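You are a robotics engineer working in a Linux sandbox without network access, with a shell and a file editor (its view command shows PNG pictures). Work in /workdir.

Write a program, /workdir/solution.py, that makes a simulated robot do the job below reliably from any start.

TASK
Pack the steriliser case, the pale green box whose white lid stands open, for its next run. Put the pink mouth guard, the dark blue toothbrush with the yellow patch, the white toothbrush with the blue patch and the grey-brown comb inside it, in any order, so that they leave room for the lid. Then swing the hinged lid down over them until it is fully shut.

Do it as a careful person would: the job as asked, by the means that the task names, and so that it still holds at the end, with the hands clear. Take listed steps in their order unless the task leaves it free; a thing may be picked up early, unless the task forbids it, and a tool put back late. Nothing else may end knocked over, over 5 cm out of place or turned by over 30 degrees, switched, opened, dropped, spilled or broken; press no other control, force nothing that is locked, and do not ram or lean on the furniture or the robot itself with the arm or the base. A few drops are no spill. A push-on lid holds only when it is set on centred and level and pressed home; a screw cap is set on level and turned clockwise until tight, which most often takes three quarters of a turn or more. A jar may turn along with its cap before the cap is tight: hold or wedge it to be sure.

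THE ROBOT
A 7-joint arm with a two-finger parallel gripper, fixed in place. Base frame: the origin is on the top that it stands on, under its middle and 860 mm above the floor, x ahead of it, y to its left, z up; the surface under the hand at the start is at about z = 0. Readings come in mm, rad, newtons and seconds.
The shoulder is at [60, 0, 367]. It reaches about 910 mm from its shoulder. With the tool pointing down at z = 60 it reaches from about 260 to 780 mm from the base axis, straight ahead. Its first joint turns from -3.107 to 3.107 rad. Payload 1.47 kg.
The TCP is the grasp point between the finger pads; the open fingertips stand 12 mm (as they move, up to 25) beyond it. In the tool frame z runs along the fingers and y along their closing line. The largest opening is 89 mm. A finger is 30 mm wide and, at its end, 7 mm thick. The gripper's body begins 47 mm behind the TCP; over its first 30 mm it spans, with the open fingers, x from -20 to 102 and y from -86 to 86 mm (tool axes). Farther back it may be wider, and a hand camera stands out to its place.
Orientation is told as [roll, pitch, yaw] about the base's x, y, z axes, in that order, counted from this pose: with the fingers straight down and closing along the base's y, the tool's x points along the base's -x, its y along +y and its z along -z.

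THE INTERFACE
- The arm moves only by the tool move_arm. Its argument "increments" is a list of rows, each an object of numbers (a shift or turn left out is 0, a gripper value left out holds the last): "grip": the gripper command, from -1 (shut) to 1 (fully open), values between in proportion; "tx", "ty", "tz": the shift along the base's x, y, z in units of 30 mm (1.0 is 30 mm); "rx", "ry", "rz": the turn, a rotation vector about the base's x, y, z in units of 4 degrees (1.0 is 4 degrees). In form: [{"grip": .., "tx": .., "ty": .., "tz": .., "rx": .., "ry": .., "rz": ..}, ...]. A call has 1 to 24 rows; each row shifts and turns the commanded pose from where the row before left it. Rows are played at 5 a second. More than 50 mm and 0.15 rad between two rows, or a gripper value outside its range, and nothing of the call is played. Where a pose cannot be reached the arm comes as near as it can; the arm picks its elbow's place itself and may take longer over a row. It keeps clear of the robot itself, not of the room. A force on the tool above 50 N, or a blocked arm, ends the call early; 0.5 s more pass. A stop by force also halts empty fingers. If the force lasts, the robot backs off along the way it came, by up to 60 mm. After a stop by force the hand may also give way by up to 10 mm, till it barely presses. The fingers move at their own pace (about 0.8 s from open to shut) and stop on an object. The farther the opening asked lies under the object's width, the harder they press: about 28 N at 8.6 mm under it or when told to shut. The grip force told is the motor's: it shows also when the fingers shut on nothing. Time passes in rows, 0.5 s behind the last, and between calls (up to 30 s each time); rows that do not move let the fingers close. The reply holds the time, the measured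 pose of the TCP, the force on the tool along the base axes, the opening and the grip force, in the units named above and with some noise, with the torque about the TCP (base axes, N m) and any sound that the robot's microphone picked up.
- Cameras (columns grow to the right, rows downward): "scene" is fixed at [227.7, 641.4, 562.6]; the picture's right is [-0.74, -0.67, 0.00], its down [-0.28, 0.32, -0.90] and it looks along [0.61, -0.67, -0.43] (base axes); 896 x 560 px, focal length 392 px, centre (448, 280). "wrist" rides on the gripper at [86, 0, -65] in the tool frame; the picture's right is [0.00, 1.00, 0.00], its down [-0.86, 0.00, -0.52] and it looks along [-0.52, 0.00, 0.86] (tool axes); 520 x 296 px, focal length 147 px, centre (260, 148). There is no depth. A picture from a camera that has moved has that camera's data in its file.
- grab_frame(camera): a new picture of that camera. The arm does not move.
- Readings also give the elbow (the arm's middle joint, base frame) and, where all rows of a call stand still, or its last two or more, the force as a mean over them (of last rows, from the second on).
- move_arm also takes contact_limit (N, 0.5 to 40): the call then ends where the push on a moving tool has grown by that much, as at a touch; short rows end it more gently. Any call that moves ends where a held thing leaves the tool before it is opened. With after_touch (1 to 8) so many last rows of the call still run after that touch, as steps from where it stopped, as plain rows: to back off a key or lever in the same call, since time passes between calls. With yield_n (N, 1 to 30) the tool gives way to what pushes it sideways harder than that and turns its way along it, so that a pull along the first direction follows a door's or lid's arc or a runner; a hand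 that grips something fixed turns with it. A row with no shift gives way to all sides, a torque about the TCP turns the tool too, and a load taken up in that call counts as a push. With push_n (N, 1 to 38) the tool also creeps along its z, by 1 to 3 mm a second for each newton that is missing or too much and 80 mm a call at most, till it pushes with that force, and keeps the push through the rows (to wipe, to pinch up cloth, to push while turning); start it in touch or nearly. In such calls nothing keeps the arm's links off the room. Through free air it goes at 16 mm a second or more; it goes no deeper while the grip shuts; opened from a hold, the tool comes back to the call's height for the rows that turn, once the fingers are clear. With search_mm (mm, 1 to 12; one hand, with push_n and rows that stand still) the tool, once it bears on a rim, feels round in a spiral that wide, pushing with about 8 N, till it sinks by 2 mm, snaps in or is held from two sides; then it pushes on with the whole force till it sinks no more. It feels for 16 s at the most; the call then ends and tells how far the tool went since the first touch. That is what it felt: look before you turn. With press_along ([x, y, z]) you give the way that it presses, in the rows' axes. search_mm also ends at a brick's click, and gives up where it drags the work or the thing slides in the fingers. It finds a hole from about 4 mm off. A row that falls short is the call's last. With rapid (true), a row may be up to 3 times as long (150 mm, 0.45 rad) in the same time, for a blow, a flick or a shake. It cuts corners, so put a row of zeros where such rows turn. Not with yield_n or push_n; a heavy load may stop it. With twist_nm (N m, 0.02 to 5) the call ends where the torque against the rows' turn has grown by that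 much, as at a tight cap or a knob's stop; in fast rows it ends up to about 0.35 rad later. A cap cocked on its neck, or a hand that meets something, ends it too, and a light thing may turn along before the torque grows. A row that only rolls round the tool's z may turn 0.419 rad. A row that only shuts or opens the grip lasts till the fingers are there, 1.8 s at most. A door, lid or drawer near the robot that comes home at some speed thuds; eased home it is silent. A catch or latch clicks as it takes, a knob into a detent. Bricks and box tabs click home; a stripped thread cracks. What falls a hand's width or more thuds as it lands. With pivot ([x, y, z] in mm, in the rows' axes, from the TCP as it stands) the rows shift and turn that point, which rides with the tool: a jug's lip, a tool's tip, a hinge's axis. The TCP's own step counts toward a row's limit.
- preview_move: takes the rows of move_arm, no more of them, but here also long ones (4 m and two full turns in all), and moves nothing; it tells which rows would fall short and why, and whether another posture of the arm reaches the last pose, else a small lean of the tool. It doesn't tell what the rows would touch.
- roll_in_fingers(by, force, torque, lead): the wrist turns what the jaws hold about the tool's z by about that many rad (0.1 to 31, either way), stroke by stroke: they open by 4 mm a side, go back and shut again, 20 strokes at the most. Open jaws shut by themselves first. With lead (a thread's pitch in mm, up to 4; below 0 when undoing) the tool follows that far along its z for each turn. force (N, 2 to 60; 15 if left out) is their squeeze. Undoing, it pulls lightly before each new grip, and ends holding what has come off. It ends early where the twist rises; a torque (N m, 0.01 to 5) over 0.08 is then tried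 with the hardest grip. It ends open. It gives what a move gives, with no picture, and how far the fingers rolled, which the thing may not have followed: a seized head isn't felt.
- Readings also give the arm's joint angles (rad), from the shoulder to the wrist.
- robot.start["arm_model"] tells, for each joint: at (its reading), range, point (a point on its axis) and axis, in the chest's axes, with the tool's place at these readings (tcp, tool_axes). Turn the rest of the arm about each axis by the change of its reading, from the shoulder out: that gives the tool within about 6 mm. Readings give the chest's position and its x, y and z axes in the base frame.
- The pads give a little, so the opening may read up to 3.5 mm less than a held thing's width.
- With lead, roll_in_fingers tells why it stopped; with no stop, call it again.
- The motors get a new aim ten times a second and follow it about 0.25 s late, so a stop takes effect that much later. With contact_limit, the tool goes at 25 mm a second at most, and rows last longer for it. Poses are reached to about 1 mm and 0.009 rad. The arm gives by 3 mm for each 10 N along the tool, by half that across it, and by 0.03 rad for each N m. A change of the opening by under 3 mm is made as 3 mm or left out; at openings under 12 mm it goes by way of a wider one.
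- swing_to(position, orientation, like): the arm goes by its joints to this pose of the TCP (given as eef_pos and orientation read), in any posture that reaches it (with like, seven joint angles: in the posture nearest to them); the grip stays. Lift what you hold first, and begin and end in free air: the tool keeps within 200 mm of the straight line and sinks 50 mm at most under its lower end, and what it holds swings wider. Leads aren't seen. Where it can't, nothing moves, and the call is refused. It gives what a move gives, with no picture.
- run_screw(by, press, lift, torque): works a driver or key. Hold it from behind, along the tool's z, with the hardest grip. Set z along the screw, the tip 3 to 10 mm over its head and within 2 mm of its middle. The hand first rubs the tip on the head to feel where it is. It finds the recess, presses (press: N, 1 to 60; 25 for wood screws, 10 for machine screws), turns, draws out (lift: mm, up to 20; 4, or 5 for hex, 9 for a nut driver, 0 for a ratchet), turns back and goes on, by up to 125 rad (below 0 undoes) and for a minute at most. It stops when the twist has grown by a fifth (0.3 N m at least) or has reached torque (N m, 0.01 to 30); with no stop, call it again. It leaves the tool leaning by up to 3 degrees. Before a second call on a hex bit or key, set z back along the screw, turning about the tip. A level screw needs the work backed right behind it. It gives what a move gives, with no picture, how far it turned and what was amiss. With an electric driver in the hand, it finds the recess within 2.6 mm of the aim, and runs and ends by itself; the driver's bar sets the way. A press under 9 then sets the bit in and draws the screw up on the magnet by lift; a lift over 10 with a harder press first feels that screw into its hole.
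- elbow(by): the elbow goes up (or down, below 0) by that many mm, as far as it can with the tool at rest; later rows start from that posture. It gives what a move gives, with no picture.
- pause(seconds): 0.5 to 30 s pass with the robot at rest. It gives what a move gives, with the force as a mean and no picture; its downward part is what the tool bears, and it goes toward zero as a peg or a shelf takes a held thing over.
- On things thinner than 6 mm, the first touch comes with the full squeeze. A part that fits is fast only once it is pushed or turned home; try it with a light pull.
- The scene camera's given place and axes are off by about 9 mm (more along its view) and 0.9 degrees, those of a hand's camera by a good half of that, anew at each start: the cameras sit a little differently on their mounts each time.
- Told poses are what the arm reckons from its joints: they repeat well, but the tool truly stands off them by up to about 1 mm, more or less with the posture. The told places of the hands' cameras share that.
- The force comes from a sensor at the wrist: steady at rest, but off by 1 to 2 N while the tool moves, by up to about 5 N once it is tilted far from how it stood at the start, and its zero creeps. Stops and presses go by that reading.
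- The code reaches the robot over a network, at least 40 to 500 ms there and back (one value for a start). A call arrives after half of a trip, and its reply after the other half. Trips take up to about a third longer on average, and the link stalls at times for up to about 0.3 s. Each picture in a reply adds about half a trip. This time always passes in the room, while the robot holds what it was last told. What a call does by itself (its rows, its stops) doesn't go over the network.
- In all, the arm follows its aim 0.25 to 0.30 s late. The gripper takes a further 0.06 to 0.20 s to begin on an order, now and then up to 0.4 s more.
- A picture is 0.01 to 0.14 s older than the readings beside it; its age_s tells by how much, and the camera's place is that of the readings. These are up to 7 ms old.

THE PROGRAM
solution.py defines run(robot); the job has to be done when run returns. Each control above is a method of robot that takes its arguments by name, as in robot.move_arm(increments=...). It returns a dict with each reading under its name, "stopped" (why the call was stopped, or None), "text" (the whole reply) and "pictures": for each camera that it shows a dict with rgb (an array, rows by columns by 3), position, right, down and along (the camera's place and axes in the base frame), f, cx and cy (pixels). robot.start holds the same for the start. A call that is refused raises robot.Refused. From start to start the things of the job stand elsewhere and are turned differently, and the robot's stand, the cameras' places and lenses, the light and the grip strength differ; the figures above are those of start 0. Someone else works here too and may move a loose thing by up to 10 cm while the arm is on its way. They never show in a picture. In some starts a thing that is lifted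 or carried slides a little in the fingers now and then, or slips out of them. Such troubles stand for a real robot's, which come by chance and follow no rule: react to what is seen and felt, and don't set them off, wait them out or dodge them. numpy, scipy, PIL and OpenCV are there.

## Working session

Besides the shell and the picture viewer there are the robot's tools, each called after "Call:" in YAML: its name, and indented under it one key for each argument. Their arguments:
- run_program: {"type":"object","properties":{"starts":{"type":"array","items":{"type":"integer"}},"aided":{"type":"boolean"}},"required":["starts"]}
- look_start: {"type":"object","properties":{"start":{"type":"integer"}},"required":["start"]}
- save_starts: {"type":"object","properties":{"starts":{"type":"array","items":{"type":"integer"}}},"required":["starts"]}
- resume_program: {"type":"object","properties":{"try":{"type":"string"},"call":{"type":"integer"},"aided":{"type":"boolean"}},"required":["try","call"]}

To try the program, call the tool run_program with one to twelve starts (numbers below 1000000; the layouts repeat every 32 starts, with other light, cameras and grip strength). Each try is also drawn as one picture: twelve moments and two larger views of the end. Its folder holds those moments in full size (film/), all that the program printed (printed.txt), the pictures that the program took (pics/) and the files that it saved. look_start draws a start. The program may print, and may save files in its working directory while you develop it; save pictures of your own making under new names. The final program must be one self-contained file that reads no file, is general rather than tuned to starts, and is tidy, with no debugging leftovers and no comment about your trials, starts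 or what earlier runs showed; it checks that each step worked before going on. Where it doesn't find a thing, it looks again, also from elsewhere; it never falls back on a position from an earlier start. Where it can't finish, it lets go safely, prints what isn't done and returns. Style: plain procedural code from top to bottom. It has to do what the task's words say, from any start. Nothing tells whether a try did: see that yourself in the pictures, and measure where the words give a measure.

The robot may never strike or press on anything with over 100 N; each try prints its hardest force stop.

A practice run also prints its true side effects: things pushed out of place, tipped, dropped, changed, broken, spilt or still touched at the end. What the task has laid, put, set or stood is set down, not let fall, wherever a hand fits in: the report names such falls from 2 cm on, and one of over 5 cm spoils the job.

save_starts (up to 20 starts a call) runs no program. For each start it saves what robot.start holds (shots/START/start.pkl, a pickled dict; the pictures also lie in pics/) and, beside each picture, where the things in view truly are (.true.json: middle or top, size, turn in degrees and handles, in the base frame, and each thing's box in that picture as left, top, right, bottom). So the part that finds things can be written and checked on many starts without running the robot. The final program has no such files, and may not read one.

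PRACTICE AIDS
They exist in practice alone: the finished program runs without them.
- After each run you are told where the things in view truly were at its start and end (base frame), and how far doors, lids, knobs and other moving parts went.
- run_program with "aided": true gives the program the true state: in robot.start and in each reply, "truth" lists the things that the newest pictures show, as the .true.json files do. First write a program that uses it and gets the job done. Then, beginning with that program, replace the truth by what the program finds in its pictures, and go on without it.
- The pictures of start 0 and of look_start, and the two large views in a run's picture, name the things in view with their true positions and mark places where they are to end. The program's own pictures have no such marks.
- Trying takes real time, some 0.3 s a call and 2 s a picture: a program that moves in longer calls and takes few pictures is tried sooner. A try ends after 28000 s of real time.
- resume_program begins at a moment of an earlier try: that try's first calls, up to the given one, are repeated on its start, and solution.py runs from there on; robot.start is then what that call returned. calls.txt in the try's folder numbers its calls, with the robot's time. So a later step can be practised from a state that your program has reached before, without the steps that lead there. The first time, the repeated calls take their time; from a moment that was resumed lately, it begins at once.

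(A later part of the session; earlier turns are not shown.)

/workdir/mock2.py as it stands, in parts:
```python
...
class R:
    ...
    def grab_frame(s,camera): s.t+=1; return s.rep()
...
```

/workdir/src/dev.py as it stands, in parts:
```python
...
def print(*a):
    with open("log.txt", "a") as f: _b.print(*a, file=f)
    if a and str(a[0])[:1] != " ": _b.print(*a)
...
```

```bash
cd /workdir && cat src/a_head.py src/b_arm.py
```

```text
"""Pack the steriliser case with the comb, two toothbrushes and the mouth guard, then shut its lid.

Lengths are in mm and angles in rad. A pose is (position, 3x3 axes), in the base frame unless told otherwise.
"""
import itertools

import cv2
import numpy as np
from scipy.spatial.transform import Rotation

DEG = np.pi / 180
X, Y, Z = np.eye(3)
ORIGIN = (np.zeros(3), np.eye(3))

# The case, in its own frame: origin under its middle, x along it, y toward the hinge.
CASE_HALF = np.array([115., 65.])
RIM_Z, FLOOR_Z, WALL = 70., 18., 6.
TUBE_Y, TUBE_Z = 51., 53.  # a violet lamp tube runs along each long wall
HINGE = np.array([0., 67., 73.])
LID_REACH, LID_THICK, LID_STOP = 143., 7., 105 * DEG
BUTTON = (33, -73, 24), (57, -65, 46)  # corners of the start button, which must not be pressed
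SHUT_Z = 86.  # the top of the shut lid lies below this
LID_CLEAR = 94 * DEG  # opened less far than this, the lid is in the hand's way

# The things in packing order: half sizes along their own x and y, height, place in the case,
# and how well a picture has to match for the thing to count as seen.
THINGS = {
    "comb": {"half": (65, 15), "height": 6, "slot": (0, -10), "sure": 0.72},
    "blue toothbrush": {"half": (83, 6), "height": 12, "slot": (0, 19), "sure": 0.56},
    "white toothbrush": {"half": (86, 6), "height": 12, "slot": (0, -12), "sure": 0.62},
    "mouth guard": {"half": (30, 21), "height": 12, "slot": (25, 0), "sure": 0.57},
}

OPEN = 89.
REACH = 800.     # no grasp is possible farther than this from the arm's first axis
PAD = 20 * Z     # where the fingers hold a thing, in the tool's frame
CLEAR_Z = 190.   # from here up the fingers pass over whatever stands about
TRAVEL_Z = 265.  # and from here up over the open lid
OVER_RIM = 68.   # raised this far off the case's floor, a held thing passes over its rim


class Unfinished(Exception):
    """The job can't be taken any further."""


# ---------------------------------------------------------------- geometry

def turn(vector):
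    return cv2.Rodrigues(np.asarray(vector, float))[0]


def unit(vector):
    return vector / np.maximum(np.linalg.norm(vector, axis=-1, keepdims=True), 1e-9)


def score_of(found):
    return found[0]


def place_points(pose, points):
    return pose[0] + np.asarray(points, float) @ pose[1].T


def local_points(pose, points):
    return (np.asarray(points, float) - pose[0]) @ pose[1]


def place_pose(frame, pose):
    return place_points(frame, pose[0]), frame[1] @ pose[1]


def local_pose(frame, pose):
    return local_points(frame, pose[0]), frame[1].T @ pose[1]


def apart(first, second):
    """How far two poses differ, a turn counting as the arc that it makes at about 70 mm."""
    return np.linalg.norm(first[0] - second[0]) + 50 * np.linalg.norm(first[1] - second[1])


def tool_axes(heading, pitch=0., roll=0.):
    """Fingers down with the camera toward heading; pitch raises the camera, roll raises one finger."""
    return turn(Z * heading) @ np.diag([1., -1., -1.]) @ turn(Y * pitch) @ turn(X * roll)


def at_height(pose, z):
    return np.array([pose[0][0], pose[0][1], z]), pose[1]


def backed_off(pose, z):
    """The pose drawn back along the fingers to the height z."""
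    return pose[0] + pose[1][:, 2] * (z - pose[0][2]) / pose[1][2, 2], pose[1]


def lid_pose(case):
    """The lid's frame: origin on the hinge, its underside in the plane z = 0, its free edge toward -y."""
    return place_pose(case["pose"], (HINGE, turn(-X * case["lid"])))


def in_case(job, pose):
    return place_pose(job["case"]["pose"], pose)


def within_walls(job, points):
    return bool(np.all(np.abs(local_points(job["case"]["pose"], points)[..., :2]) < CASE_HALF))


def bearing(job, point):
    """The direction of a point from the arm's first axis."""
    return np.arctan2(point[1] - job["shoulder"][1], point[0] - job["shoulder"][0])


def lean_of(pose):
    """The rotation vector that tips the fingers from straight down into this pose."""
    x, y, z = pose[1][:, 2]
    return unit(np.array([y, -x, 0.])) * np.arctan2(np.hypot(x, y), -z)


def twist_of(job, pose):
    """How far the camera is turned from facing away from the robot; the last joint ends near half a turn."""
    level = pose[1][:, 0] @ turn(lean_of(pose)) @ turn(Z * bearing(job, pose[0]))
    return np.arctan2(level[1], level[0])


# ---------------------------------------------------------------- room for the hand

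def tip_reach(opening):
    """How far the fingertips stand beyond the TCP."""
    return np.interp(opening, [0, 20, 40, 60, 75, 89], [24.6, 25.2, 24.3, 21.2, 17.4, 12.3])


def box_points(low, high, spacing):
    spans = [np.linspace(a, b, int(np.ceil((b - a) / spacing)) + 1) for a, b in zip(low, high)]
    points = np.array(list(itertools.product(*spans)))
    return points[((points == low) | (points == high)).any(axis=1)]


def finger_points(opening):
    """Points along the outline of one finger and its linkage, in the tool's frame."""
    tip, gap = tip_reach(opening), opening / 2
    knuckle = np.interp(opening, [0, 20, 40, 89], [57, 65, 72, 86])
    finger = np.array([(0, -12), (0, 0), (7, 0), (7, -15), (14, -15), (14, -38), (18, -41)]) + (gap, tip)
    corners = np.vstack([finger, [(knuckle - 5, -46), (knuckle, -50), (knuckle, -66)]])
    sides = zip(corners, corners[1:])
    outline = np.vstack([np.linspace(a, b, int(np.linalg.norm(b - a) / 4) + 2)[1:] for a, b in sides])
    return np.vstack([np.insert(outline, 0, x, axis=1) for x in (-15, 0, 15)])


def hand_points(opening):
    """Points on the fingers, the gripper's body and its camera, in the tool's frame."""
    body = [((-20, -55, -80), (20, 55, -47)), ((-36, -52, -150), (36, 52, -80)),
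            ((-58, -20, -130), (-36, 20, -85)), ((68, -15, -105), (102, 15, -57)),
            ((-40, -40, -250), (40, 40, -150))]
    finger = finger_points(opening)
    return np.vstack([finger, finger * [1, -1, 1]] + [box_points(low, high, 25.) for low, high in body])


def wrist_of(job, pose):
    """Where the forearm ends: behind the hand and set off toward the robot."""
    along = pose[1][:, 2]
    outward = unit((pose[0] - job["shoulder"]) * [1, 1, 0])
    return pose[0] - 247 * along - 76 * unit(outward - along * (outward @ along))


def arm_points(job, pose, load):
    """The points that ride with the tool, and points under the wrist and forearm, in the base frame."""
    wrist = wrist_of(job, pose)
    forearm = wrist + np.arange(0, 151, 30)[:, None] * unit(job["shoulder"] + 200 * Z - wrist)
    around = 45 * unit(np.array([(x, y, -z) for x in (-1, 0, 1) for y in (-1, 0, 1) for z in (0.2, 1)]))
    return np.vstack([place_points(pose, load), *(forearm[:, None] + around)])


def awkwardness(job, pose):
    """A cost that grows as the arm nears full stretch, folds up tight or runs out of wrist turn."""
    wrist = wrist_of(job, pose) - job["shoulder"]
    outward = unit((pose[0] - job["shoulder"]) * [1, 1, 0])
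    twist = abs(twist_of(job, pose))
    return (max(0., np.linalg.norm(wrist) - 618) + 0.6 * max(0., 165 - wrist @ outward)
            + 0.5 * max(0., twist / DEG - 135) + twist)


def case_boxes(case):
    """The case's walls, lamp tubes, start button and lid, each as (pose, low corner, high corner)."""
    x, y = CASE_HALF
    parts = [((-x, -y, 0), (x, WALL - y, RIM_Z)), ((-x, y - WALL, 0), (x, y, RIM_Z)),
             ((-x, -y, 0), (WALL - x, y, RIM_Z)), ((x - WALL, -y, 0), (x, y, RIM_Z)),
             ((-90, -y, 48), (90, -49, 56)), ((-90, 49, 48), (90, y, 56)), BUTTON]
    lid = (lid_pose(case), (-x, -LID_REACH, 0), (x, 0, LID_THICK))
    return [(case["pose"], low, high) for low, high in parts] + [lid]


def fixed_boxes(job):
    """The plate that the arm is bolted to and, once it is found, the case."""
    plate = (ORIGIN, (-165, -140, 78), (138, 225, 100))
    return [plate] + (case_boxes(job["case"]) if job["case"] else [])


def thing_box(name, pose):
    x, y = THINGS[name]["half"]
    return pose, (-x, -y, 0), (x, y, THINGS[name]["height"])


def loose_boxes(job, name):
    """The other things of the job, where they were last seen."""
    return [thing_box(other, pose) for other, pose in job["seen"].items() if other != name]


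def thing_points(name, pose):
    return place_points(pose, box_points(*thing_box(name, pose)[1:], 15.))


def clearance(points, boxes):
    """The least distance from the points to the boxes, below 0 where a point is inside one."""
    least = np.inf
    for pose, low, high in boxes:
        local = local_points(pose, points)
        outside = np.maximum(np.array(low) - local, local - np.array(high))
        distance = np.linalg.norm(np.maximum(outside, 0), axis=-1) + np.minimum(outside.max(axis=-1), 0)
        least = np.minimum(least, distance.min(axis=-1))
    return least


def in_sight(job, tool, points):
    """Whether the hand's camera has a free line to all the points when the tool stands at that pose."""
    camera = place_points(tool, job["mount"][0])
    return clearance(np.vstack(np.linspace(points, camera, 40)[2:]), fixed_boxes(job)) > 2


# ---------------------------------------------------------------- moving the arm

def measured_pose(reply):
    axes = Rotation.from_euler("xyz", reply["orientation"]).as_matrix() @ tool_axes(np.pi)
    return np.array(reply["eef_pos"], float), axes


def path_through(job, goals, step, swing=7.5 * DEG):
    """Poses on straight lines through the goals, turning the way that keeps the last joint in its range."""
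    poses = [job["aim"]]
    for goal in goals:
        start, end = [np.r_[pose[0], lean_of(pose), bearing(job, pose[0]) + twist_of(job, pose)]
                      for pose in (poses[-1], goal)]
        change = end - start
        steps = max(np.linalg.norm(change[:3]) / step, np.linalg.norm(change[3:] * [1.3, 1.3, 0, 1]) / swing)
        states = np.linspace(start, end, int(steps + 1.99))[1:]
        poses += [(state[:3], turn(state[3:6]) @ tool_axes(state[6])) for state in states]
    return poses


def rows_along(poses):
    rows = []
    for before, after in zip(poses, poses[1:]):
        spin = Rotation.from_matrix(after[1] @ before[1].T).as_rotvec()
        values = np.r_[(after[0] - before[0]) / 30, spin / (4 * DEG)]
        rows.append(dict(zip(("tx", "ty", "tz", "rx", "ry", "rz"), map(float, values))))
    return rows


def follow_load(job, reached):
    """Keep track of where a held thing is. False if it has just slipped out."""
    held, stopped = job["held"], job["reply"]["stopped"] or ""
    if not held:
        return True
    gripped = job["reply"]["width"] > 0.55 * held["width"]
    if gripped or stopped:
        job["seen"][held["name"]] = place_pose(reached, held["pose"])
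    if not gripped or "left the tool" in stopped:
        print(f"The {held['name']} slipped out of the fingers.")
        job["held"] = None
    return bool(job["held"])


def move(job, goals, step=40., **limits):
    """Go through the goals, at most step mm a row. True if the arm got there, False if something stopped it."""
    poses = path_through(job, goals, step)
    rows = rows_along(poses)
    for first in range(0, len(rows), 24):
        job["reply"] = job["robot"].move_arm(increments=rows[first:first + 24], **limits)
        aim, reached = poses[min(first + 24, len(rows))], measured_pose(job["reply"])
        trace(job, aim)  # DEV
        if not follow_load(job, reached) or job["reply"]["stopped"] or apart(aim, reached) > 10:
            job["aim"] = reached
            return False
        # Rows add up small errors, so the tally of the aim is drawn toward what the arm reports.
        job["aim"] = (aim[0] + reached[0]) / 2, Rotation.from_matrix([aim[1], reached[1]]).mean().as_matrix()
    return True


def creep(job, goal):
    """Creep toward the goal. True if the tool met something on the way, twice at the same place."""
    touch = None
    for _ in range(8):
        if move(job, [goal], 0.7, contact_limit=0.9):
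            return False
        if "as was asked" not in (job["reply"]["stopped"] or "") or touch and apart(touch, job["aim"]) < 1.5:
            break
        touch = job["aim"]
    return True


def set_grip(job, opening):
    """Drive the jaws to an opening and tell where they came to rest."""
    if abs(job["reply"]["width"] - opening) > 3:
        job["reply"] = job["robot"].move_arm(increments=[{"grip": float(2 * min(opening, OPEN) / OPEN - 1)}] * 2)
        trace(job, job["aim"])  # DEV
    return job["reply"]["width"]


def swing_to(job, pose):
    """Swing to a pose in the plain posture: elbow up and the whole arm in one upright plane."""
    angles = Rotation.from_matrix(pose[1] @ tool_axes(np.pi).T).as_euler("xyz")
    like = [float(bearing(job, pose[0])), -0.2, 0., 2.1, 0., 1.3, float(-twist_of(job, pose))]
    try:
        job["reply"] = job["robot"].swing_to(position=pose[0].tolist(), orientation=angles.tolist(), like=like)
    except job["robot"].Refused:
        print("   swing refused", __import__("sys").exc_info()[1])  # DEV
        return False
    trace(job, pose)  # DEV
    job["aim"] = measured_pose(job["reply"])
    return not job["reply"]["stopped"]


def can_follow(job, goals):
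    """Ask the robot whether its joints and its own body allow this way."""
    rows = rows_along(path_through(job, goals, 130., 30 * DEG))
    if not rows:
        return True
    try:
        reply = job["robot"].preview_move(increments=rows)
    except job["robot"].Refused:
        print("   preview refused", __import__("sys").exc_info()[1])  # DEV
        return False
    if "would fall short" in reply: print("   preview:", reply["text"][:150])  # DEV
    return "would fall short" not in reply


def ways_over(job, goal, heights, detours=([],)):
    """Ways that rise to one of the heights, cross, and come down on the goal, upright or along the fingers."""
    ways = []
    for z, detour in itertools.product(np.unique(np.maximum(heights, goal[0][2])), detours):
        for rise, sink in itertools.product((backed_off, at_height), repeat=2):
            if (rise is backed_off or job["aim"][1][2, 2] > -0.998) and (sink is backed_off or goal[1][2, 2] > -0.998):
                ways.append([rise(job["aim"], max(z, job["aim"][0][2])), *[at_height(pose, z) for pose in detour],
                             sink(goal, z), sink(goal, np.clip(CLEAR_Z, goal[0][2], z)), goal])
    return ways


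def gaps_at(job, poses, load):
    return clearance(np.array([arm_points(job, pose, load) for pose in poses]), fixed_boxes(job))


def first_clear(job, ways, load):
    """The first of the ways to one goal that keeps hand and load off the case and that the arm can follow.

    Near its ends a way may be about as tight as they are. Between them it has to be free, however tight they are.
    """
    ends, tight = [job["aim"], ways[0][-1]], []
    wanted = min(15., gaps_at(job, ends, load).min() - 1)
    for way in ways:
        poses = path_through(job, way, 18.)
        gaps = gaps_at(job, poses, load)
        between = gaps[[all(apart(pose, end) > 30 for end in ends) for pose in poses]].min(initial=15.)
        if gaps.min() > wanted and between > 6:
            if can_follow(job, way):
                return way
        elif gaps.min() > min(3., wanted - 3) and between > 1:
            tight.append((gaps.min() + between, way))
    return next((way for _, way in sorted(tight, key=score_of, reverse=True) if can_follow(job, way)), None)


def step_aside(job, load):
    """Step out from under whatever hangs over the hand, if anything does."""
    def room(shift):
        poses = [(position + shift + rise * Z, axes) for rise in range(0, 161, 10)]
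        gaps = np.minimum(gaps_at(job, [(position + shift / 2, axes)] + poses, load), 15.)
        return gaps.mean() + gaps[:2].min() - 0.02 * np.linalg.norm(shift)

    position, axes = job["aim"]
    shift = max([np.zeros(3)] + [25 * turn(Z * angle * DEG)[:, 0] for angle in range(0, 360, 20)], key=room)
    if shift.any():
        move(job, [(position + shift, axes)], 5., contact_limit=2)


def travel(job, way, step=35.):
    """Follow a way, slowly and by feel where the hand is low among things. After a touch it draws back."""
    poses = path_through(job, way, step)
    legs = zip(poses, poses[1:])
    for low, stretch in itertools.groupby(legs, lambda leg: leg[1][0][2] < min(CLEAR_Z - 3, leg[0][0][2] + 5)):
        goals = [end for _, end in stretch]
        if not (move(job, goals, 15., contact_limit=4.5) if low else move(job, goals, step)):
            passed = int(np.argmin([apart(job["aim"], pose) for pose in poses]))
            move(job, [poses[max(passed - 1, 0)]], 10.)
            return False
    return True


def go_over(job, goal):
    """Take the hand over everything to a high pose. True if it got there."""
    hand = hand_points(job["reply"]["width"])
    way = first_clear(job, ways_over(job, goal, (CLEAR_Z, TRAVEL_Z)), hand)
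    if way is None:
        step_aside(job, hand)
    return bool(way) and travel(job, way)
```

```bash
cd /workdir && cat src/d_task.py
```

```text
# ---------------------------------------------------------------- picking a thing up

def grip_options(name):
    """Ways to hold a thing, in its frame: (point, heading of the tool, width held, room to open, cost)."""
    options, spare = [], 16
    if name == "mouth guard":
        # Its outline is half an ellipse. The jaws take the end of a leg and the far side of the arch, or one leg alone.
        half, depth = THINGS[name]["half"][0], 2 * THINGS[name]["half"][1]
        for angle in np.arange(-45, 46, 15) * DEG:
            line = np.array([np.cos(angle), np.sin(angle)]) * (1 if angle >= 0 else -1)
            arch = line * [half ** 2, depth ** 2] / np.linalg.norm(line * [half, depth])
            end = np.array([-half * np.sign(line[0]), 0])
            width = (arch - end) @ line
            cost = np.interp(abs(angle) / DEG, [0, 30, 45], [3, 0, 14])
            options.append(((arch + end) / 2 - [0, depth / 2], angle + np.pi / 2, width, width + spare, cost))
        for side, skew in itertools.product((-1, 1), (-20, 0, 20)):
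            heading = (90 + side * (15 + skew)) * DEG
            options.append((np.array([21. * side, -12.]), heading, 15., 15 + spare + abs(skew) / 4, 8 + abs(skew) / 3))
        return options
    width = 2 * THINGS[name]["half"][1]
    balance, shifts = (0, (0, -20, 20, -40, 40)) if name == "comb" else (12, (0, -20, 15, 30, 45))
    for shift, skew in itertools.product(shifts, np.array([0, -15, 15, -30, 30]) * DEG):
        room = width / np.cos(skew) + 30 * np.tan(abs(skew)) + spare
        options.append((np.array([balance + shift, 0.]), skew, width, room, (shift / 11) ** 2 + 0.6 * abs(skew) / DEG))
    return options


def shove(job, name, tool):
    """How far the thing would push the case aside as the jaws, shutting at this pose, turn it in line with them."""
    def overlap(pose):
        points = local_points(job["case"]["pose"], thing_points(name, pose))
        outside = (np.abs(points[:, :2]) - CASE_HALF).max(axis=1)
        return max(0., outside.max() + WALL if within_walls(job, lying[0]) else -outside.min())

    lying = job["seen"][name]
    return max(0., overlap(place_pose(tool, squared_up(name, local_pose(tool, lying)))) - overlap(lying))


def grasp_choices(job, name):
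    """Poses of the tool that hold the thing with both fingertips below its middle, cheapest first."""
    pose = job["seen"][name]
    inside = within_walls(job, pose[0])
    yaw = np.arctan2(pose[1][1, 0], pose[1][0, 0])
    choices = []
    for point, heading, width, room, cost in grip_options(name):
        hand, under = hand_points(room), place_points(pose, [*point, 0])
        pushed = shove(job, name, (under + PAD, tool_axes(yaw + heading)))
        if pushed > 15:
            continue
        # Round a thing that lies on top of others the fingers reach deeper than its underside.
        depth = np.clip(local_points(job["case"]["pose"], under)[2] - FLOOR_Z if inside else under[2], -4, 10)
        for flip, pitch, roll in itertools.product((0, np.pi), range(-32, 33, 8), (0, -3, 3, -7, 7, -12, 12)):
            axes = tool_axes(yaw + heading + flip, pitch * DEG, roll * DEG)
            if (width + 10) * abs(axes[2, 1]) - max(depth, 0) > 0.46 * THINGS[name]["height"]:
                continue
            lift = 15 * abs(axes[2, 0]) + (width / 2 + 10) * abs(axes[2, 1]) - depth
            to_low_corner = axes[:, 0] * [1, 1, 0] * np.clip(28 * axes[2, 0], -10, 10)
            grasp = (under + lift * Z + to_low_corner - tip_reach(width) * axes[:, 2], axes)
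            total = cost + max(0.3 * pitch, -0.5 * pitch) * max(1., width / 30) + abs(roll) * (width + 10) / 25
            total += pushed + awkwardness(job, grasp) + 12 * times_failed(job, grasp) ** 2 - 6 * is_over(job, grasp, 15)
            choices.append({"pose": grasp, "near": just_above(grasp), "room": room, "hand": hand, "cost": total,
                            "width": width, "depth": depth})
            choices[-1]["dev"] = (point.round().tolist(), round(heading / DEG), round(flip), pitch, roll, "push", round(pushed))  # DEV
    return sorted(choices, key=lambda choice: choice["cost"])


def times_failed(job, pose):
    return sum(apart(failed, pose) < 25 for failed in job["failed"])


def is_over(job, pose, tolerance):
    return min(apart(job["aim"], sink(pose, job["aim"][0][2])) for sink in (backed_off, at_height)) < tolerance


def just_above(pose):
    return backed_off(pose, pose[0][2] + 30)


def best_choice(job, name, choices):
    """The best of the poses at a thing that leaves room for the hand, with a clear way to just above it."""
    loose, clear = loose_boxes(job, name), []
    for choice in choices:
        points = arm_points(job, choice["pose"], choice["hand"])
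        gap = clearance(np.vstack([points, points + choice["near"][0] - choice["pose"][0]]), fixed_boxes(job))
        if gap > 1.5:
            choice["cost"] += 0.3 * max(0., 12 - gap) ** 2 + 3 * max(0., 5 - clearance(points, loose))
            choice["cost"] += 20 * (not in_sight(job, choice["near"], job["seen"][name][0]))
            choice["dev"] += (round(gap),)  # DEV
            clear.append(choice)
        if len(clear) == 200:
            break
    for choice in sorted(clear, key=lambda choice: choice["cost"])[:40]:
        near = choice["near"]
        ways = ([[near]] if is_over(job, near, 35) else []) + ways_over(job, near, (CLEAR_Z, TRAVEL_Z))
        choice["way"] = first_clear(job, ways, choice["hand"])
        if choice["way"]:
            print("  grasp", name, choice["dev"], round(choice["cost"], 1), "twist", round(twist_of(job, choice["pose"]) / DEG))  # DEV
            return choice
    print("  no grasp", name, len(clear))  # DEV
    return None


def approach(job, name, choices_for):
    """Bring the fingers just above the thing, looking from on high and again from there. Gives the pose chosen."""
    for looks in range(8):
        choice = best_choice(job, name, choices_for(job, name))
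        if choice is None:
            return None
        way = choice["way"]
        close = len(way) == 1 or apart(way[-2], job["aim"]) < 20
        job["stage"] = ("near " if close else "hover ") + name  # DEV
        set_grip(job, choice["room"])
        if looks and apart(way[-1], job["aim"]) < 5 + 2 * looks:
            return choice
        if not travel(job, way if close else way[:-1]):
            job["failed"].append(choice["pose"])
        view = look(job)
        hidden = not choice["room"] or not in_sight(job, view["tool"], thing_points(name, job["seen"][name]))
        if note_thing(job, view, name)[0] <= 0 and not hidden:
            job["failed"].append(choice["pose"])
            return None
        if not close:
            note_others(job, view)
    return None


def squared_up(name, pose):
    """A thing's pose in the tool's frame once the jaws have shut: they turn a straight thing in line with them."""
    if name == "mouth guard":
        return pose
    up, side = unit(pose[1][:, 2] * [1, 0, 1]), Y * np.sign(pose[1][1, 1])
    axes = np.column_stack([np.cross(side, up), side, up])
    return PAD - axes @ (local_points(pose, PAD) * [1, 0, 1]), axes


def reach_down(job, name, pose):
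    """Go down to the pose, or till the fingers touch. Gives by how much they stayed above it."""
    z = pose[0][2]
    if name not in job["handled"]:
        move(job, [backed_off(pose, z + 22), backed_off(pose, z + 1)], 3., contact_limit=4.5)
    elif move(job, [backed_off(pose, z + 22)], 3., contact_limit=3.5):
        creep(job, backed_off(pose, z + 1))
    return job["aim"][0][2] - z


def pick_up(job, name, grasp):
    """Go down round the thing, grip it and lift it a little. True if it is then in the hand."""
    job["stage"] = "grasp " + name  # DEV
    pose, z = grasp["pose"], grasp["pose"][0][2]
    allowed = grasp["depth"] + 5 + 6 * bool(times_failed(job, pose)) if name in job["handled"] else 7
    if reach_down(job, name, pose) < allowed:
        job["handled"].add(name)
        job["laid"].discard(name)
        # With the jaws nearly shut, the fingertips go on down to what the thing lies on.
        set_grip(job, grasp["width"] + 6)
        creep(job, backed_off(pose, z - 1.5))
        if abs(set_grip(job, 0.) - grasp["width"]) < (8 if name == "mouth guard" else 4):
            in_hand = squared_up(name, local_pose(job["aim"], job["seen"][name]))
            job["held"] = {"name": name, "pose": in_hand, "width": job["reply"]["width"], "from": job["aim"],
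                           "bumped": False, "blocked": []}
            move(job, [backed_off(pose, z + 40)], 8., contact_limit=10)
            if job["held"]:
                return True
    job["failed"].append(pose)
    set_grip(job, grasp["room"])
    move(job, [backed_off(job["aim"], z + 40)], 15.)
    return False


def hemmed_in(job, name):
    """Whether no grasp of the thing is left but a very tight one, or one that sets a finger on its neighbour."""
    grasp = best_choice(job, name, grasp_choices(job, name))
    if grasp is None or grasp["cost"] > 38:
        return True
    fingers = place_points(grasp["pose"], grasp["hand"]) + (4 + max(0., grasp["depth"])) * Z
    return clearance(fingers, loose_boxes(job, name)) < -1


def way_out(job, name):
    """The level shift that gives the hand most room above and beside the thing; zero if it has room enough."""
    def room(shift):
        return min(70, clearance(column + shift, fixed)) + min(35, clearance(body + shift, loose))

    fixed, loose, body = fixed_boxes(job), loose_boxes(job, name), thing_points(name, job["seen"][name])
    column = job["seen"][name][0] + np.arange(0, 101, 10)[:, None] * Z
    shifts = [length * turn(Z * angle * DEG)[:, 0] for length in (0, 20, 35) for angle in range(0, 360, 10)]
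    return max(shifts, key=lambda shift: room(shift) - 0.6 * np.linalg.norm(shift))


def rake_strokes(job, name):
    """Ways to slide a thing free, as (spot to hook, shift, cost). From beside another it may also go endways."""
    pose, shift = job["seen"][name], way_out(job, name)
    strokes = [(place_points(pose, share * THINGS[name]["half"][0] * X), shift, 8 * abs(share))
               for share in (0, -0.3, 0.3, -0.6, 0.6, -0.9, 0.9)]
    if clearance(thing_points(name, pose), loose_boxes(job, name)) < 10:
        along = unit(pose[1][:, 0] * [1, 1, 0])
        aside = unit(shift - along * (shift @ along))
        strokes += [(pose[0] + 12 * aside, length * along, cost) for length, cost in ((55, 10), (-55, 15))]
    return strokes if shift.any() else []


def rake_choices(job, name):
    """Poses that bring the shut fingertips as far behind the thing as they fit, cheapest first."""
    hand, loose, choices = hand_points(0.), loose_boxes(job, name), []
    for spot, shift, stroke_cost in rake_strokes(job, name):
        out, side = unit(shift), unit(np.cross(Z, shift))
        body = thing_points(name, job["seen"][name]) - spot
        far_edge = spot + out * (body[np.abs(body @ side) < 15] @ out).min()
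        stances = itertools.product((-90, 90, -70, 70, -110, 110), (0, 15, 27, 36), (13, 9, 6, 2, -6))
        for heading, lean, behind in stances:
            axes = turn(side * lean * DEG) @ tool_axes(np.arctan2(out[1], out[0]) + heading * DEG)
            tool = far_edge - behind * out + 0.1 * lean * Z - tip_reach(0.) * axes[:, 2], axes
            hooked = tool[0] - max(0, 11 - behind) * out, axes
            points = place_points(hooked, hand)
            if clearance(points, [(job["case"]["pose"], *BUTTON)]) < 8 or clearance(points, loose) < 0:
                continue
            cost = stroke_cost + 0.15 * lean + 0.2 * abs(abs(heading) - 90) + 2.5 * (13 - behind)
            cost += max(awkwardness(job, tool), awkwardness(job, (tool[0] + shift, axes)))
            cost += 12 * times_failed(job, tool) ** 2 - 6 * is_over(job, tool, 15)
            choices.append({"pose": tool, "near": (tool[0] + 25 * Z, axes), "room": 0., "hand": hand, "cost": cost,
                            "hooked": hooked, "shift": shift})
            choices[-1]["dev"] = ("rake", shift.round().tolist(), round(stroke_cost, 1), heading, lean, behind)  # DEV
    return sorted(choices, key=lambda choice: choice["cost"])


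def rake(job, name, choice):
    """Hook the thing and slide it to where the jaws fit round it. A gap too narrow is widened by nudging the case."""
    job["stage"] = "drag " + name  # DEV
    job["handled"].add(name)
    job["failed"].append(choice["pose"])
    z = choice["hooked"][0][2]
    move(job, [at_height(choice["pose"], z + 16), at_height(choice["hooked"], z + 16)], 2., contact_limit=3.5)
    creep(job, at_height(job["aim"], z))
    move(job, [(job["aim"][0] + choice["shift"], job["aim"][1])], 2.5, push_n=2.5, press_along=[0, 0, -1])
    move(job, [at_height(job["aim"], z + 25)], 15.)
    find_case(job)


def let_go(job, held):
    job["held"] = None
    set_grip(job, held["width"] + 9)


def put_back(job):
    """Set the held thing down where it was taken from, or where a packed thing lay, or else on what is below it."""
    position, axes = job["held"]["from"]
    job["stage"] = "back"  # DEV
    spots = [position, position + 40 * unit((position - job["case"]["pose"][0]) * [1, 1, 0])]
    for spot in 2 * (spots + [job["ground"][name] for name in job["laid"] if name in job["ground"]]):
        goal = at_height((spot, axes), position[2])
        if not job["held"] or carry(job, just_above(goal)):
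            break
    else:
        goal = at_height(job["aim"], position[2])
    if job["held"]:
        move(job, [goal], 2., contact_limit=3)
    if job["held"]:
        let_go(job, job["held"])
    move(job, [just_above(job["aim"])], 15.)


# ---------------------------------------------------------------- laying it in the case

def plan_release(job):
    """The pose, in the case's frame, that lays the held thing flat and near its place with room for the hand."""
    held, name = job["held"], job["held"]["name"]
    boxes = case_boxes({"pose": ORIGIN, "lid": job["case"]["lid"]})
    hand, body = hand_points(held["width"] + 8), thing_points(name, held["pose"])
    up = held["pose"][1][:, 2]
    headings = np.arange(-180, 1, 15) * DEG if name == "mouth guard" else (0., np.pi)
    level = np.arctan2(up[0], -up[2])
    shifts = np.array(list(itertools.product((-12., 0., 12.), np.arange(-30., 31, 3), [0.])))
    best = (np.inf, None)
    for heading, share, roll in itertools.product(headings, (1, 0.6, 0.3), (0, -8, 8, -15, 15)):
        axes = tool_axes(heading, share * level, roll * DEG)
        points = body @ axes.T
        spot = np.array([*THINGS[name]["slot"], 0.]) - points.mean(axis=0)
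        spot[2] = FLOOR_Z - min(points[:, 2].min(), (hand @ axes.T)[:, 2].min())
        spots = spot + shifts
        gap = clearance(spots[:, None] + hand @ axes.T, boxes)
        margin = ([105, 47] - np.abs(spots[:, None] + points)[..., :2]).min(axis=(1, 2))
        drop = spot[2] + points[:, 2].mean() - FLOOR_Z
        pose = in_case(job, (spot, axes))
        cost = np.linalg.norm(shifts, axis=1) + 4 * np.maximum(0, 8 - gap) + 4 * np.maximum(0, 8 - margin)
        cost += drop + 0.2 * abs(roll) + awkwardness(job, pose)
        cost += abs(twist_of(job, pose) - twist_of(job, job["aim"])) * (12 if within_walls(job, job["aim"][0]) else 2)
        for blocked in held["blocked"]:
            cost += 5 * np.maximum(0, 9 - np.linalg.norm((spots - blocked)[:, :2], axis=1))
        if cost.min() < best[0]:
            best = (cost.min(), (spots[cost.argmin()], axes))
            dev = (round(heading / DEG), round(share * level / DEG), roll, spots[cost.argmin()].round().tolist(), round(gap[cost.argmin()]), round(margin[cost.argmin()]), round(drop))  # DEV
    print("  release", name, dev)  # DEV
    return best[1]


def over_release(job, release):
    """The pose over the case, clear of the rim and away from the lid, from which a thing is lowered."""
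    return in_case(job, ([release[0][0], -25., release[0][2] + OVER_RIM], release[1]))


def carry(job, goal):
    """Take the held thing to a pose, as low as there is room. True if it got there.

    For the next go it steps out from under an overhang if there is no way, and picks a higher way after a touch.
    """
    held = job["held"]
    ends = [(place_points(job["case"]["pose"], [x, -45, 0]), goal[1]) for x in (-225, 225)]
    detour = [min(ends, key=lambda end: apart(end, job["aim"]))]
    ways = ways_over(job, goal, (CLEAR_Z, TRAVEL_Z + 10, TRAVEL_Z + 35), ([], detour))
    if not held["bumped"]:
        low = max(goal[0][2], FLOOR_Z + OVER_RIM + tip_reach(held["width"]))
        ways = ways_over(job, goal, (low, low + 4)) + ways_over(job, goal, [low + 17], ([], detour)) + ways
    load = np.vstack([hand_points(held["width"]), thing_points(held["name"], held["pose"])])
    way = first_clear(job, ways, load)
    print("  way", way and [pose[0].round().tolist() for pose in way])  # DEV
    if way is None:
        step_aside(job, load)
    elif travel(job, way, 25.):
        return True
    else:
        held["bumped"] = True
    return False


def lower(job, release):
    """Lower the held thing till it touches. True if it got down to the floor or onto what is already packed."""
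    job["stage"] = "lower " + job["held"]["name"]  # DEV
    z = release[0][2]
    pile = min(22, sum(THINGS[name]["height"] for name in job["laid"]))
    way = [in_case(job, at_height(release, z + rise)) for rise in (OVER_RIM, pile + 12)]
    if move(job, way, 5., contact_limit=3.5):
        creep(job, in_case(job, at_height(release, z - 9)))
    height = local_points(job["case"]["pose"], job["reply"]["eef_pos"])[2] - z
    print("  height", round(height, 1))  # DEV
    return height < 15 + (pile if job["held"] else 0)


def lay_in(job):
    """Carry the held thing over the case, see how it sits, lower it and let go. True if it was laid.

    After a bump the case is measured anew. If the lid is then in the way, the thing is put back.
    """
    held, measured = job["held"], False
    for _ in range(8):
        if job["held"] and not measured and (held["bumped"] or held["blocked"]):
            measured = bool(find_case(job))
        if not job["held"] or measured and job["case"]["lid"] < LID_CLEAR:
            break
        job["stage"] = "carry " + held["name"]  # DEV
        if not carry(job, over_release(job, plan_release(job))):
            continue
        view = look(job)
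        held["pose"] = fit_held(view, held["name"], held["pose"])
        report(job, held["name"], 0, place_pose(view["tool"], held["pose"]))  # DEV
        if not measured and case_has_moved(job, view):
            measured = bool(find_case(job))
        release = plan_release(job)
        if apart(over_release(job, release), job["aim"]) > 40:
            continue
        laid = lower(job, release)
        if laid:
            let_go(job, held)
            job["laid"].add(held["name"])
        move(job, [in_case(job, at_height(release, release[0][2] + OVER_RIM)), over_release(job, release)], 15.)
        if laid:
            return True
        held["blocked"].append(release[0])
    if job["held"]:
        put_back(job)
    return False


def is_packed(job, name):
    """Whether the thing, as last seen, is in the case: laid there, or fallen in and below the lid."""
    heights = local_points(job["case"]["pose"], thing_points(name, job["seen"][name]))[:, 2]
    return within_walls(job, job["seen"][name][0]) and (name in job["laid"] or heights.max() < HINGE[2])


def pack(job, name):
    """Bring one thing into the case. After a miss or a slip it is looked for and taken again. True if it is in."""
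    raked, job["failed"] = 0, []
    for attempt in range(8):
        if job["case"]["lid"] < LID_CLEAR:
            raise_lid(job)
        if (attempt or name not in job["seen"]) and (not find(job, name) or is_packed(job, name)):
            break
        if attempt > 1.5 * raked and hemmed_in(job, name):
            raked += 1
            choice = approach(job, name, rake_choices)
            if choice:
                rake(job, name, choice)
                continue
        grasp = approach(job, name, grasp_choices)
        if grasp and pick_up(job, name, grasp) and lay_in(job):
            view = find_case(job)[-1]
            job["stage"] = "laid " + name  # DEV
            note_thing(job, view, name)
            if is_packed(job, name):
                break
        print("  RETRY", name)  # DEV
    return name in job["seen"] and within_walls(job, job["seen"][name][0])


# ---------------------------------------------------------------- moving the lid

def jaws_round_lid(angle, heading):
    """The pose, in the case's frame, in which the lid's free edge leans on the inside of the front finger."""
    lean = max(0., 30 * DEG - angle)
    free_edge = HINGE + turn(-X * angle) @ [0, -LID_REACH, 0]
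    return free_edge + turn(X * lean) @ [0, 25., tip_reach(50.) - 14], turn(X * lean) @ tool_axes(heading)


def lid_arc(job, angles):
    """The heading of the tool that suits the arm best, and its poses for leading the lid through the angles."""
    arcs = {heading: [in_case(job, jaws_round_lid(angle, heading)) for angle in angles] for heading in (0., np.pi)}
    heading = min(arcs, key=lambda heading: sum(awkwardness(job, pose) for pose in arcs[heading]))
    return heading, arcs[heading]


def lead_lid(job, arc):
    """Take the lid's free edge loosely between the jaws and lead it along the arc. False if they didn't get there."""
    set_grip(job, 50.)
    if not go_over(job, at_height(arc[0], TRAVEL_Z)) or not move(job, arc[:1], 4., contact_limit=4):
        move(job, [at_height(job["aim"], TRAVEL_Z)], 15.)
        return False
    move(job, arc, contact_limit=8)
    return True


def raise_lid(job):
    """Lead a lid that has been nudged forward back up, and measure where it then stands."""
    job["stage"] = "raise"  # DEV
    _, arc = lid_arc(job, np.linspace(job["case"]["lid"] - 8 * DEG, LID_STOP - 4 * DEG, 23))
    if lead_lid(job, arc):
        move(job, [at_height(job["aim"], TRAVEL_Z)], 15.)
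    find_case(job)


def lid_height(job, heading):
    """Feel with the shut fingers how high the top of the lid lies near its free edge; None if it isn't there."""
    def feeler(height):
        return in_case(job, ([0, -40., height + tip_reach(0.)], tool_axes(heading)))

    set_grip(job, 0.)
    if not travel(job, [at_height(feeler(95.), job["aim"][0][2]), feeler(95.)]) or not creep(job, feeler(RIM_Z)):
        return None
    if local_points(job["case"]["pose"], job["aim"][0])[2] - tip_reach(0.) > SHUT_Z:
        move(job, [feeler(RIM_Z)], 1., contact_limit=5)
    return local_points(job["case"]["pose"], job["aim"][0])[2] - tip_reach(0.)


def shut_lid(job):
    """Lead the lid down along its arc, slip the finger out from under it and feel its top. True if it is shut."""
    find_case(job)
    job["stage"] = "lid"  # DEV
    first = job["case"]["lid"] - 8 * DEG
    heading, arc = lid_arc(job, np.interp(np.arange(72), [0, 16, 36, 71], [first, 45 * DEG, 7 * DEG, -1 * DEG]))
    if not lead_lid(job, arc):
        return False
    position, axes = local_pose(job["case"]["pose"], job["aim"])
    move(job, [in_case(job, (position + [0, -14, 3], axes))], 3., contact_limit=8)
    move(job, [in_case(job, (position + [0, -25, 42], axes))], 15.)
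    height = lid_height(job, heading)
    print("  lid top", height)  # DEV
    move(job, [at_height(job["aim"], TRAVEL_Z)], 25.)
    return height is not None and height < SHUT_Z


# ---------------------------------------------------------------- the job

def run(robot):
    start = robot.start
    robot = spy(robot)  # DEV
    job = {
        "robot": robot, "reply": start, "aim": measured_pose(start),
        "shoulder": np.add(start["chest position"], start["arm_model"]["point"][1]),
        "mount": local_pose(measured_pose(start), camera_pose(start["pictures"]["wrist"])),
        "camera": (0., np.zeros(3)),  # how well the fingers matched, and how far the camera sits off its mount
        "case": None, "held": None,
        "seen": {}, "margin": {},  # each thing's last known pose, and how clearly it showed
        "ground": {},  # where each thing lay before it was handled
        "handled": set(), "laid": set(),
        "failed": [],  # grasps that came to nothing
    }
    robot.job = job  # DEV
    missing, shut = list(THINGS), False
    try:
        ahead = bearing(job, job["aim"][0])
        any(swing_to(job, lookout(job, share * ahead, 440, pitch)) for share in (1, 0.8) for pitch in (10, 0))
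        for view in find_case(job):
            note_others(job, view)
        for name in 3 * list(THINGS):
            if name in missing and pack(job, name):
                missing.remove(name)
        shut = not missing and any(shut_lid(job) for _ in range(3))
    except (Unfinished, robot.Refused) as reason:
        print("Stopped:", reason)
        if job["held"]:
            put_back(job)
    go_over(job, at_height(job["aim"], TRAVEL_Z))
    set_grip(job, OPEN)
    for name in missing:
        print(f"Not done: the {name} is not in the case.")
    for name in sorted(set(THINGS) - set(missing) - job["laid"]):
        print(f"Not done: the {name} fell into the case instead of being set down.")
    print("The case is packed and its lid is shut." if shut else "Not done: the lid is not shut.")
```

```bash
cd /workdir && cat > v196.py <<'E'
import cv2, numpy as np
d='runs/041_start196/'
ims=[cv2.imread(d+'pics/%s_wrist.png'%n) for n in ('119','123','126','143','147','150')]
rows=[np.hstack(ims[:3]),np.hstack(ims[3:])]
a=cv2.imread(d+'film/07_246s.png'); b=cv2.imread(d+'film/08_310s.png')
print(a.shape)
top=np.hstack([cv2.resize(x,(780,488)) for x in (a,b)])
cv2.imwrite('v/m.jpg',np.vstack([top]+rows))
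E
./py v196.py; cat src/dev.py | head -80; cat mkres.py; cat lg2.sh
```

```text
(400, 640, 3)
import builtins as _b
def print(*a):
    with open("log.txt", "a") as f: _b.print(*a, file=f)
    if a and str(a[0])[:1] != " ": _b.print(*a)
import pickle as _pk
_LOG = []; _T = {}
class spy:
    def __init__(s, robot): s.robot = robot; s.job = None
    def __getattr__(s, k): return getattr(s.robot, k)
    def grab_frame(s, camera):
        reply = s.robot.grab_frame(camera=camera); r = s.job["reply"]
        _LOG.append({"camera": camera, "truth": reply.get("truth"), "eef_pos": r["eef_pos"], "orientation": r["orientation"], "width": r["width"], "clock": r["clock"], "stage": s.job.get("stage"),
                     "job": _pk.loads(_pk.dumps({k: v for k, v in s.job.items() if k not in ("robot", "reply")}))})
        _T.clear()
        for t in reply.get("truth") or []:
            _T[("white toothbrush" if t["size"][2] > 170 else "blue toothbrush") if t["name"] == "toothbrush" else t["name"]] = t
        _pk.dump(_LOG, open("looks.pkl", "wb"))
        return reply
def report(job, name, margin, pose):
    c = place_points(pose, THINGS[name]["height"] / 2 * Z); st = state_of(pose)
    err = "err %s t%d" % (((c - _T[name]["centre"]) @ pose[1]).round().astype(int).tolist(), _T[name]["tilt"]) if name in _T else ""
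    print("  see#%d %s: %s %.2f %s %s %s" % (len(_LOG) - 1, job.get("stage").split()[0], name, margin, c.round().astype(int).tolist(), (st[3:] / DEG).round().astype(int).tolist(), err))
def report_case(job, score, case):
    st = case["state"]; err = ""
    if "UV steriliser" in _T and "UV steriliser lid" in _T:
        err = "err %s %.1f" % (((place_points(case["pose"], 35 * Z) - _T["UV steriliser"]["centre"]) @ case["pose"][1]).round().astype(int).tolist(), st[6] / DEG - _T["UV steriliser lid"]["now"])
    print("  see#%d %s: case %.2f %s %s %s" % (len(_LOG) - 1, job.get("stage"), score, st[:3].round().astype(int).tolist(), (st[3:] / DEG).round(1).tolist(), err))
def trace(job, aim):
    r = job["reply"]
    extra = [l for l in r["text"].split("\n") if l.startswith("heard")]
    print("   t%.0f %s p%s e%.1f w%.1f F%s q%s %s %s" % (r["clock"], job.get("stage"), np.round(r["eef_pos"]).astype(int).tolist(), np.linalg.norm(aim[0] - r["eef_pos"]), r["width"], r["contact_force"], np.round(r["joint angles"], 1).tolist(), extra or "", ("TOUCH" if "as much as was asked" in r["stopped"] else "STOP " + r["stopped"][:160]) if r["stopped"] else ""))
# mkres.py run look body.py : builds solution.py whose run() restores the job of that look and calls test(job)
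import sys, pickle, base64, subprocess
L = pickle.load(open('runs/%s/looks.pkl' % sys.argv[1], 'rb'))
job = L[int(sys.argv[2])]['job']
src = '''
import base64
def run(robot):
    job = _pk.loads(base64.b64decode(%r))
    start = robot.start
    job["robot"] = spy(robot); job["robot"].job = job; job["reply"] = start
    test(job)
''' % base64.b64encode(pickle.dumps(job)).decode()
open('src/x_res.py', 'w').write(src + open(sys.argv[3]).read())
subprocess.run(['sh', 'mk.sh', 'x_res.py'])
print(L[int(sys.argv[2])]['clock'], L[int(sys.argv[2])]['stage'])
# compact story of a run
d=$(ls -d /workdir/runs/$1)
awk '/^  grasp /{g=$0; next} /see#.*(near|lost|laid)/{s=$0; if ($0 ~ /laid/) print; next} /^   t[0-9]+ (grasp|drag) /{ if (g!="") {print s; print g; g=""}; match($0,/p\[[^]]*\]/); p=substr($0,RSTART,RLENGTH); sub(/.*, /,"",p); sub(/\]/,"",p); match($0,/w[0-9.]+ F/); w=substr($0,RSTART,RLENGTH-4); l=l" z"p w ($0~/TOUCH/?"T":"") ($0~/STOP/?"S":""); next} { if (l!="") {print "   " l; l=""} } /DROP|RETRY|height|slipped|no grasp|lid top|Not done|Stopped/{print}' $d/log.txt | sed 's/toothbrush/tb/; s/mouth guard/guard/; s/, /,/g; s/\.0\b//g; s/ twist.*//' | cut -c1-130
```

View /workdir/v/m.jpg

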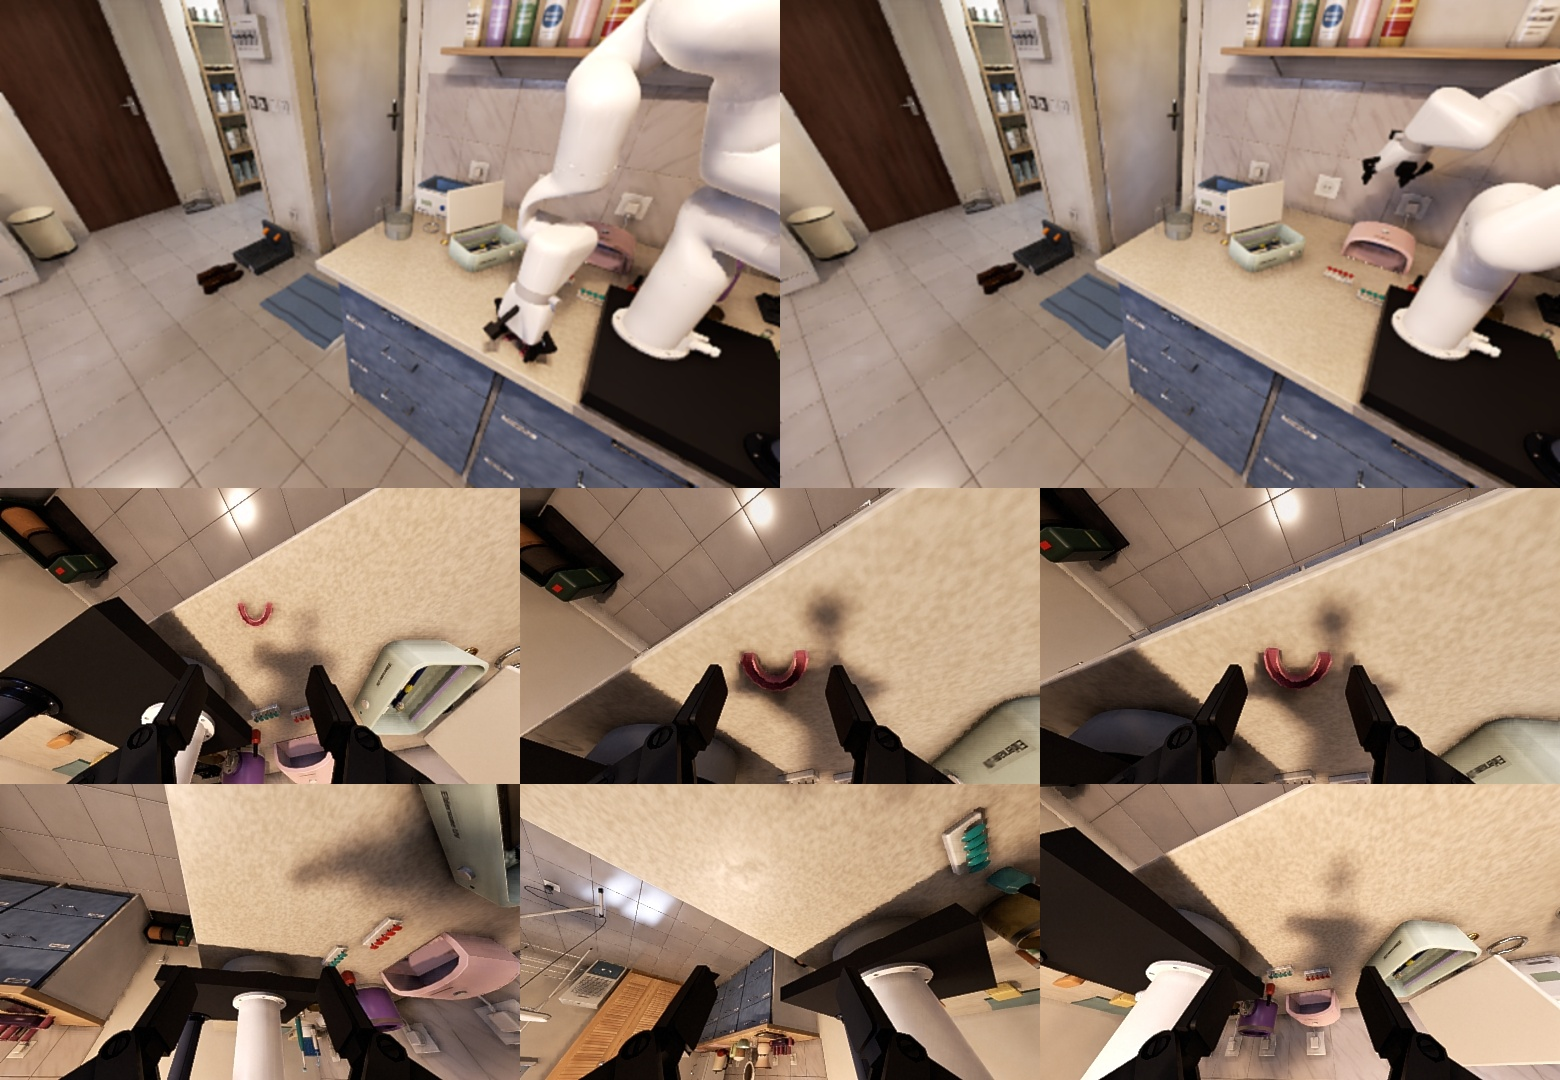

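```bash
cd /workdir && cat > solution.py <<'E'
def run(robot):
    s = robot.start
    print(s["text"][:900])
    r = robot.grab_frame(camera="wrist")
    print([(t["name"], t["centre"]) for t in r.get("truth") or [] if "guard" in t["name"]])
    r = robot.grab_frame(camera="scene")
    print([(t["name"], t["centre"]) for t in r.get("truth") or [] if "guard" in t["name"]])
E
```

```text
(no output)
```

Call:
resume_program:
  try: "041_start196"
  call: 109
  aided: true

```text
start 196: the program ran to its end; ended at 263 s after 2 calls; force stops 0; side effects: retainer is still touched; picture: runs/042_start196/film.png
truly, at the start (base frame, mm): mouth guard middle [264.0, 92.0, 6.0], turned 153.0 degrees; UV steriliser middle [474.0, -206.0, 35.0], turned -117.0 degrees; toothbrush middle [492.0, -49.0, 6.0], turned -92.0 degrees; toothbrush middle [459.0, 13.0, 6.0], turned -92.0 degrees; comb middle [654.0, 53.0, 3.0], turned 5.0 degrees; UV steriliser lid middle [547.0, -244.0, 145.0], turned to 100.1 degrees (shut 0.0, open 105.0); UV steriliser start button middle [394.0, -216.0, 35.0], slid to -0.0 (shut 0.0, open 3.0); nail lamp start button middle [180.0, -440.0, 94.0], slid to -0.0 (shut 0.0, open 3.0); make-up remover bottle middle [440.0, -550.0, 674.0], turned 180.0 degrees; red gel nail stand middle [250.0, -230.0, 13.0], turned 180.0 degrees; sonic fluid bottle middle [525.0, -550.0, 666.0], turned 173.0 degrees; nail lamp middle [180.0, -438.0, 46.0], turned 180.0 degrees
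truly, at the end (base frame, mm): mouth guard middle [263.0, 92.0, 92.0], turned 155.0 degrees; UV steriliser middle [474.0, -206.0, 35.0], turned -117.0 degrees; toothbrush middle [494.0, -213.0, 27.0], turned 158.0 degrees; toothbrush middle [464.0, -201.0, 30.0], turned -31.0 degrees; UV steriliser lid middle [548.0, -244.0, 145.0], turned to 100.4 degrees (shut 0.0, open 105.0); teal gel nail stand middle [150.0, -180.0, 13.0], turned 180.0 degrees; red gel nail stand middle [250.0, -230.0, 13.0], turned 180.0 degrees; UV steriliser start button middle [394.0, -216.0, 35.0], slid to -0.0 (shut 0.0, open 3.0); nail polish bottle middle [50.0, -210.0, 36.0], turned -160.0 degrees; nail polish bottle middle [70.0, -270.0, 36.0], turned 180.0 degrees
truly, parts that move: UV steriliser lid turns from 0 (shut) to 105 (open) degrees: 100.1 at the start, 100.1 to 100.4 on the way, 100.4 at the end; UV steriliser start button slides from 0 (shut) to 3 (open) mm: -0 at the start, -0 to -0 on the way, -0 at the end; nail lamp start button slides from 0 (shut) to 3 (open) mm: -0 at the start, -0 to -0 on the way, -0 at the end; ultrasonic bath start button slides from 0 (shut) to 3 (open) mm: -0 at the start, -0 to -0 on the way, -0 at the end; ultrasonic bath lid turns from 0 (shut) to 105 (open) degrees: -0 at the start, -0 to -0 on the way, -0 at the end; nail drawer slides from 0 (shut) to 400 (open) mm: 0 at the start, 0 to 0 on the way, 0 at the end; battery drawer slides from 0 (shut) to 400 (open) mm: 0 at the start, 0 to 0 on the way, 0 at the end
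clock: 261.9
eef_pos: [270.4, 108.0, 107.3]
orientation: [-0.002, 0.0, -2.023]
contact_force: [0.5, 0.2, 0.3]
torque: [-0.05, 0.07, 0.0]
width: 60.1
grip_force: 27.7
joint angles: [0.209, -0.194, 0.353, 3.061, 0.255, 0.272, -0.81]
elbow: [47.9, 16.0, 664.0]
joints allow a turn about the tool's z of: [1.92, -3.142]
chest position: [-0.2, -0.1, 367.0]
chest axes: [[1.0, 0.0, 0.0], [0.0, 1.0, 0.0], [0.0, 0.0, 1.0]]
[('mouth guard', [263.0, 92.0, 92.0])]
[('mouth guard', [263.0, 92.0, 92.0])]
```

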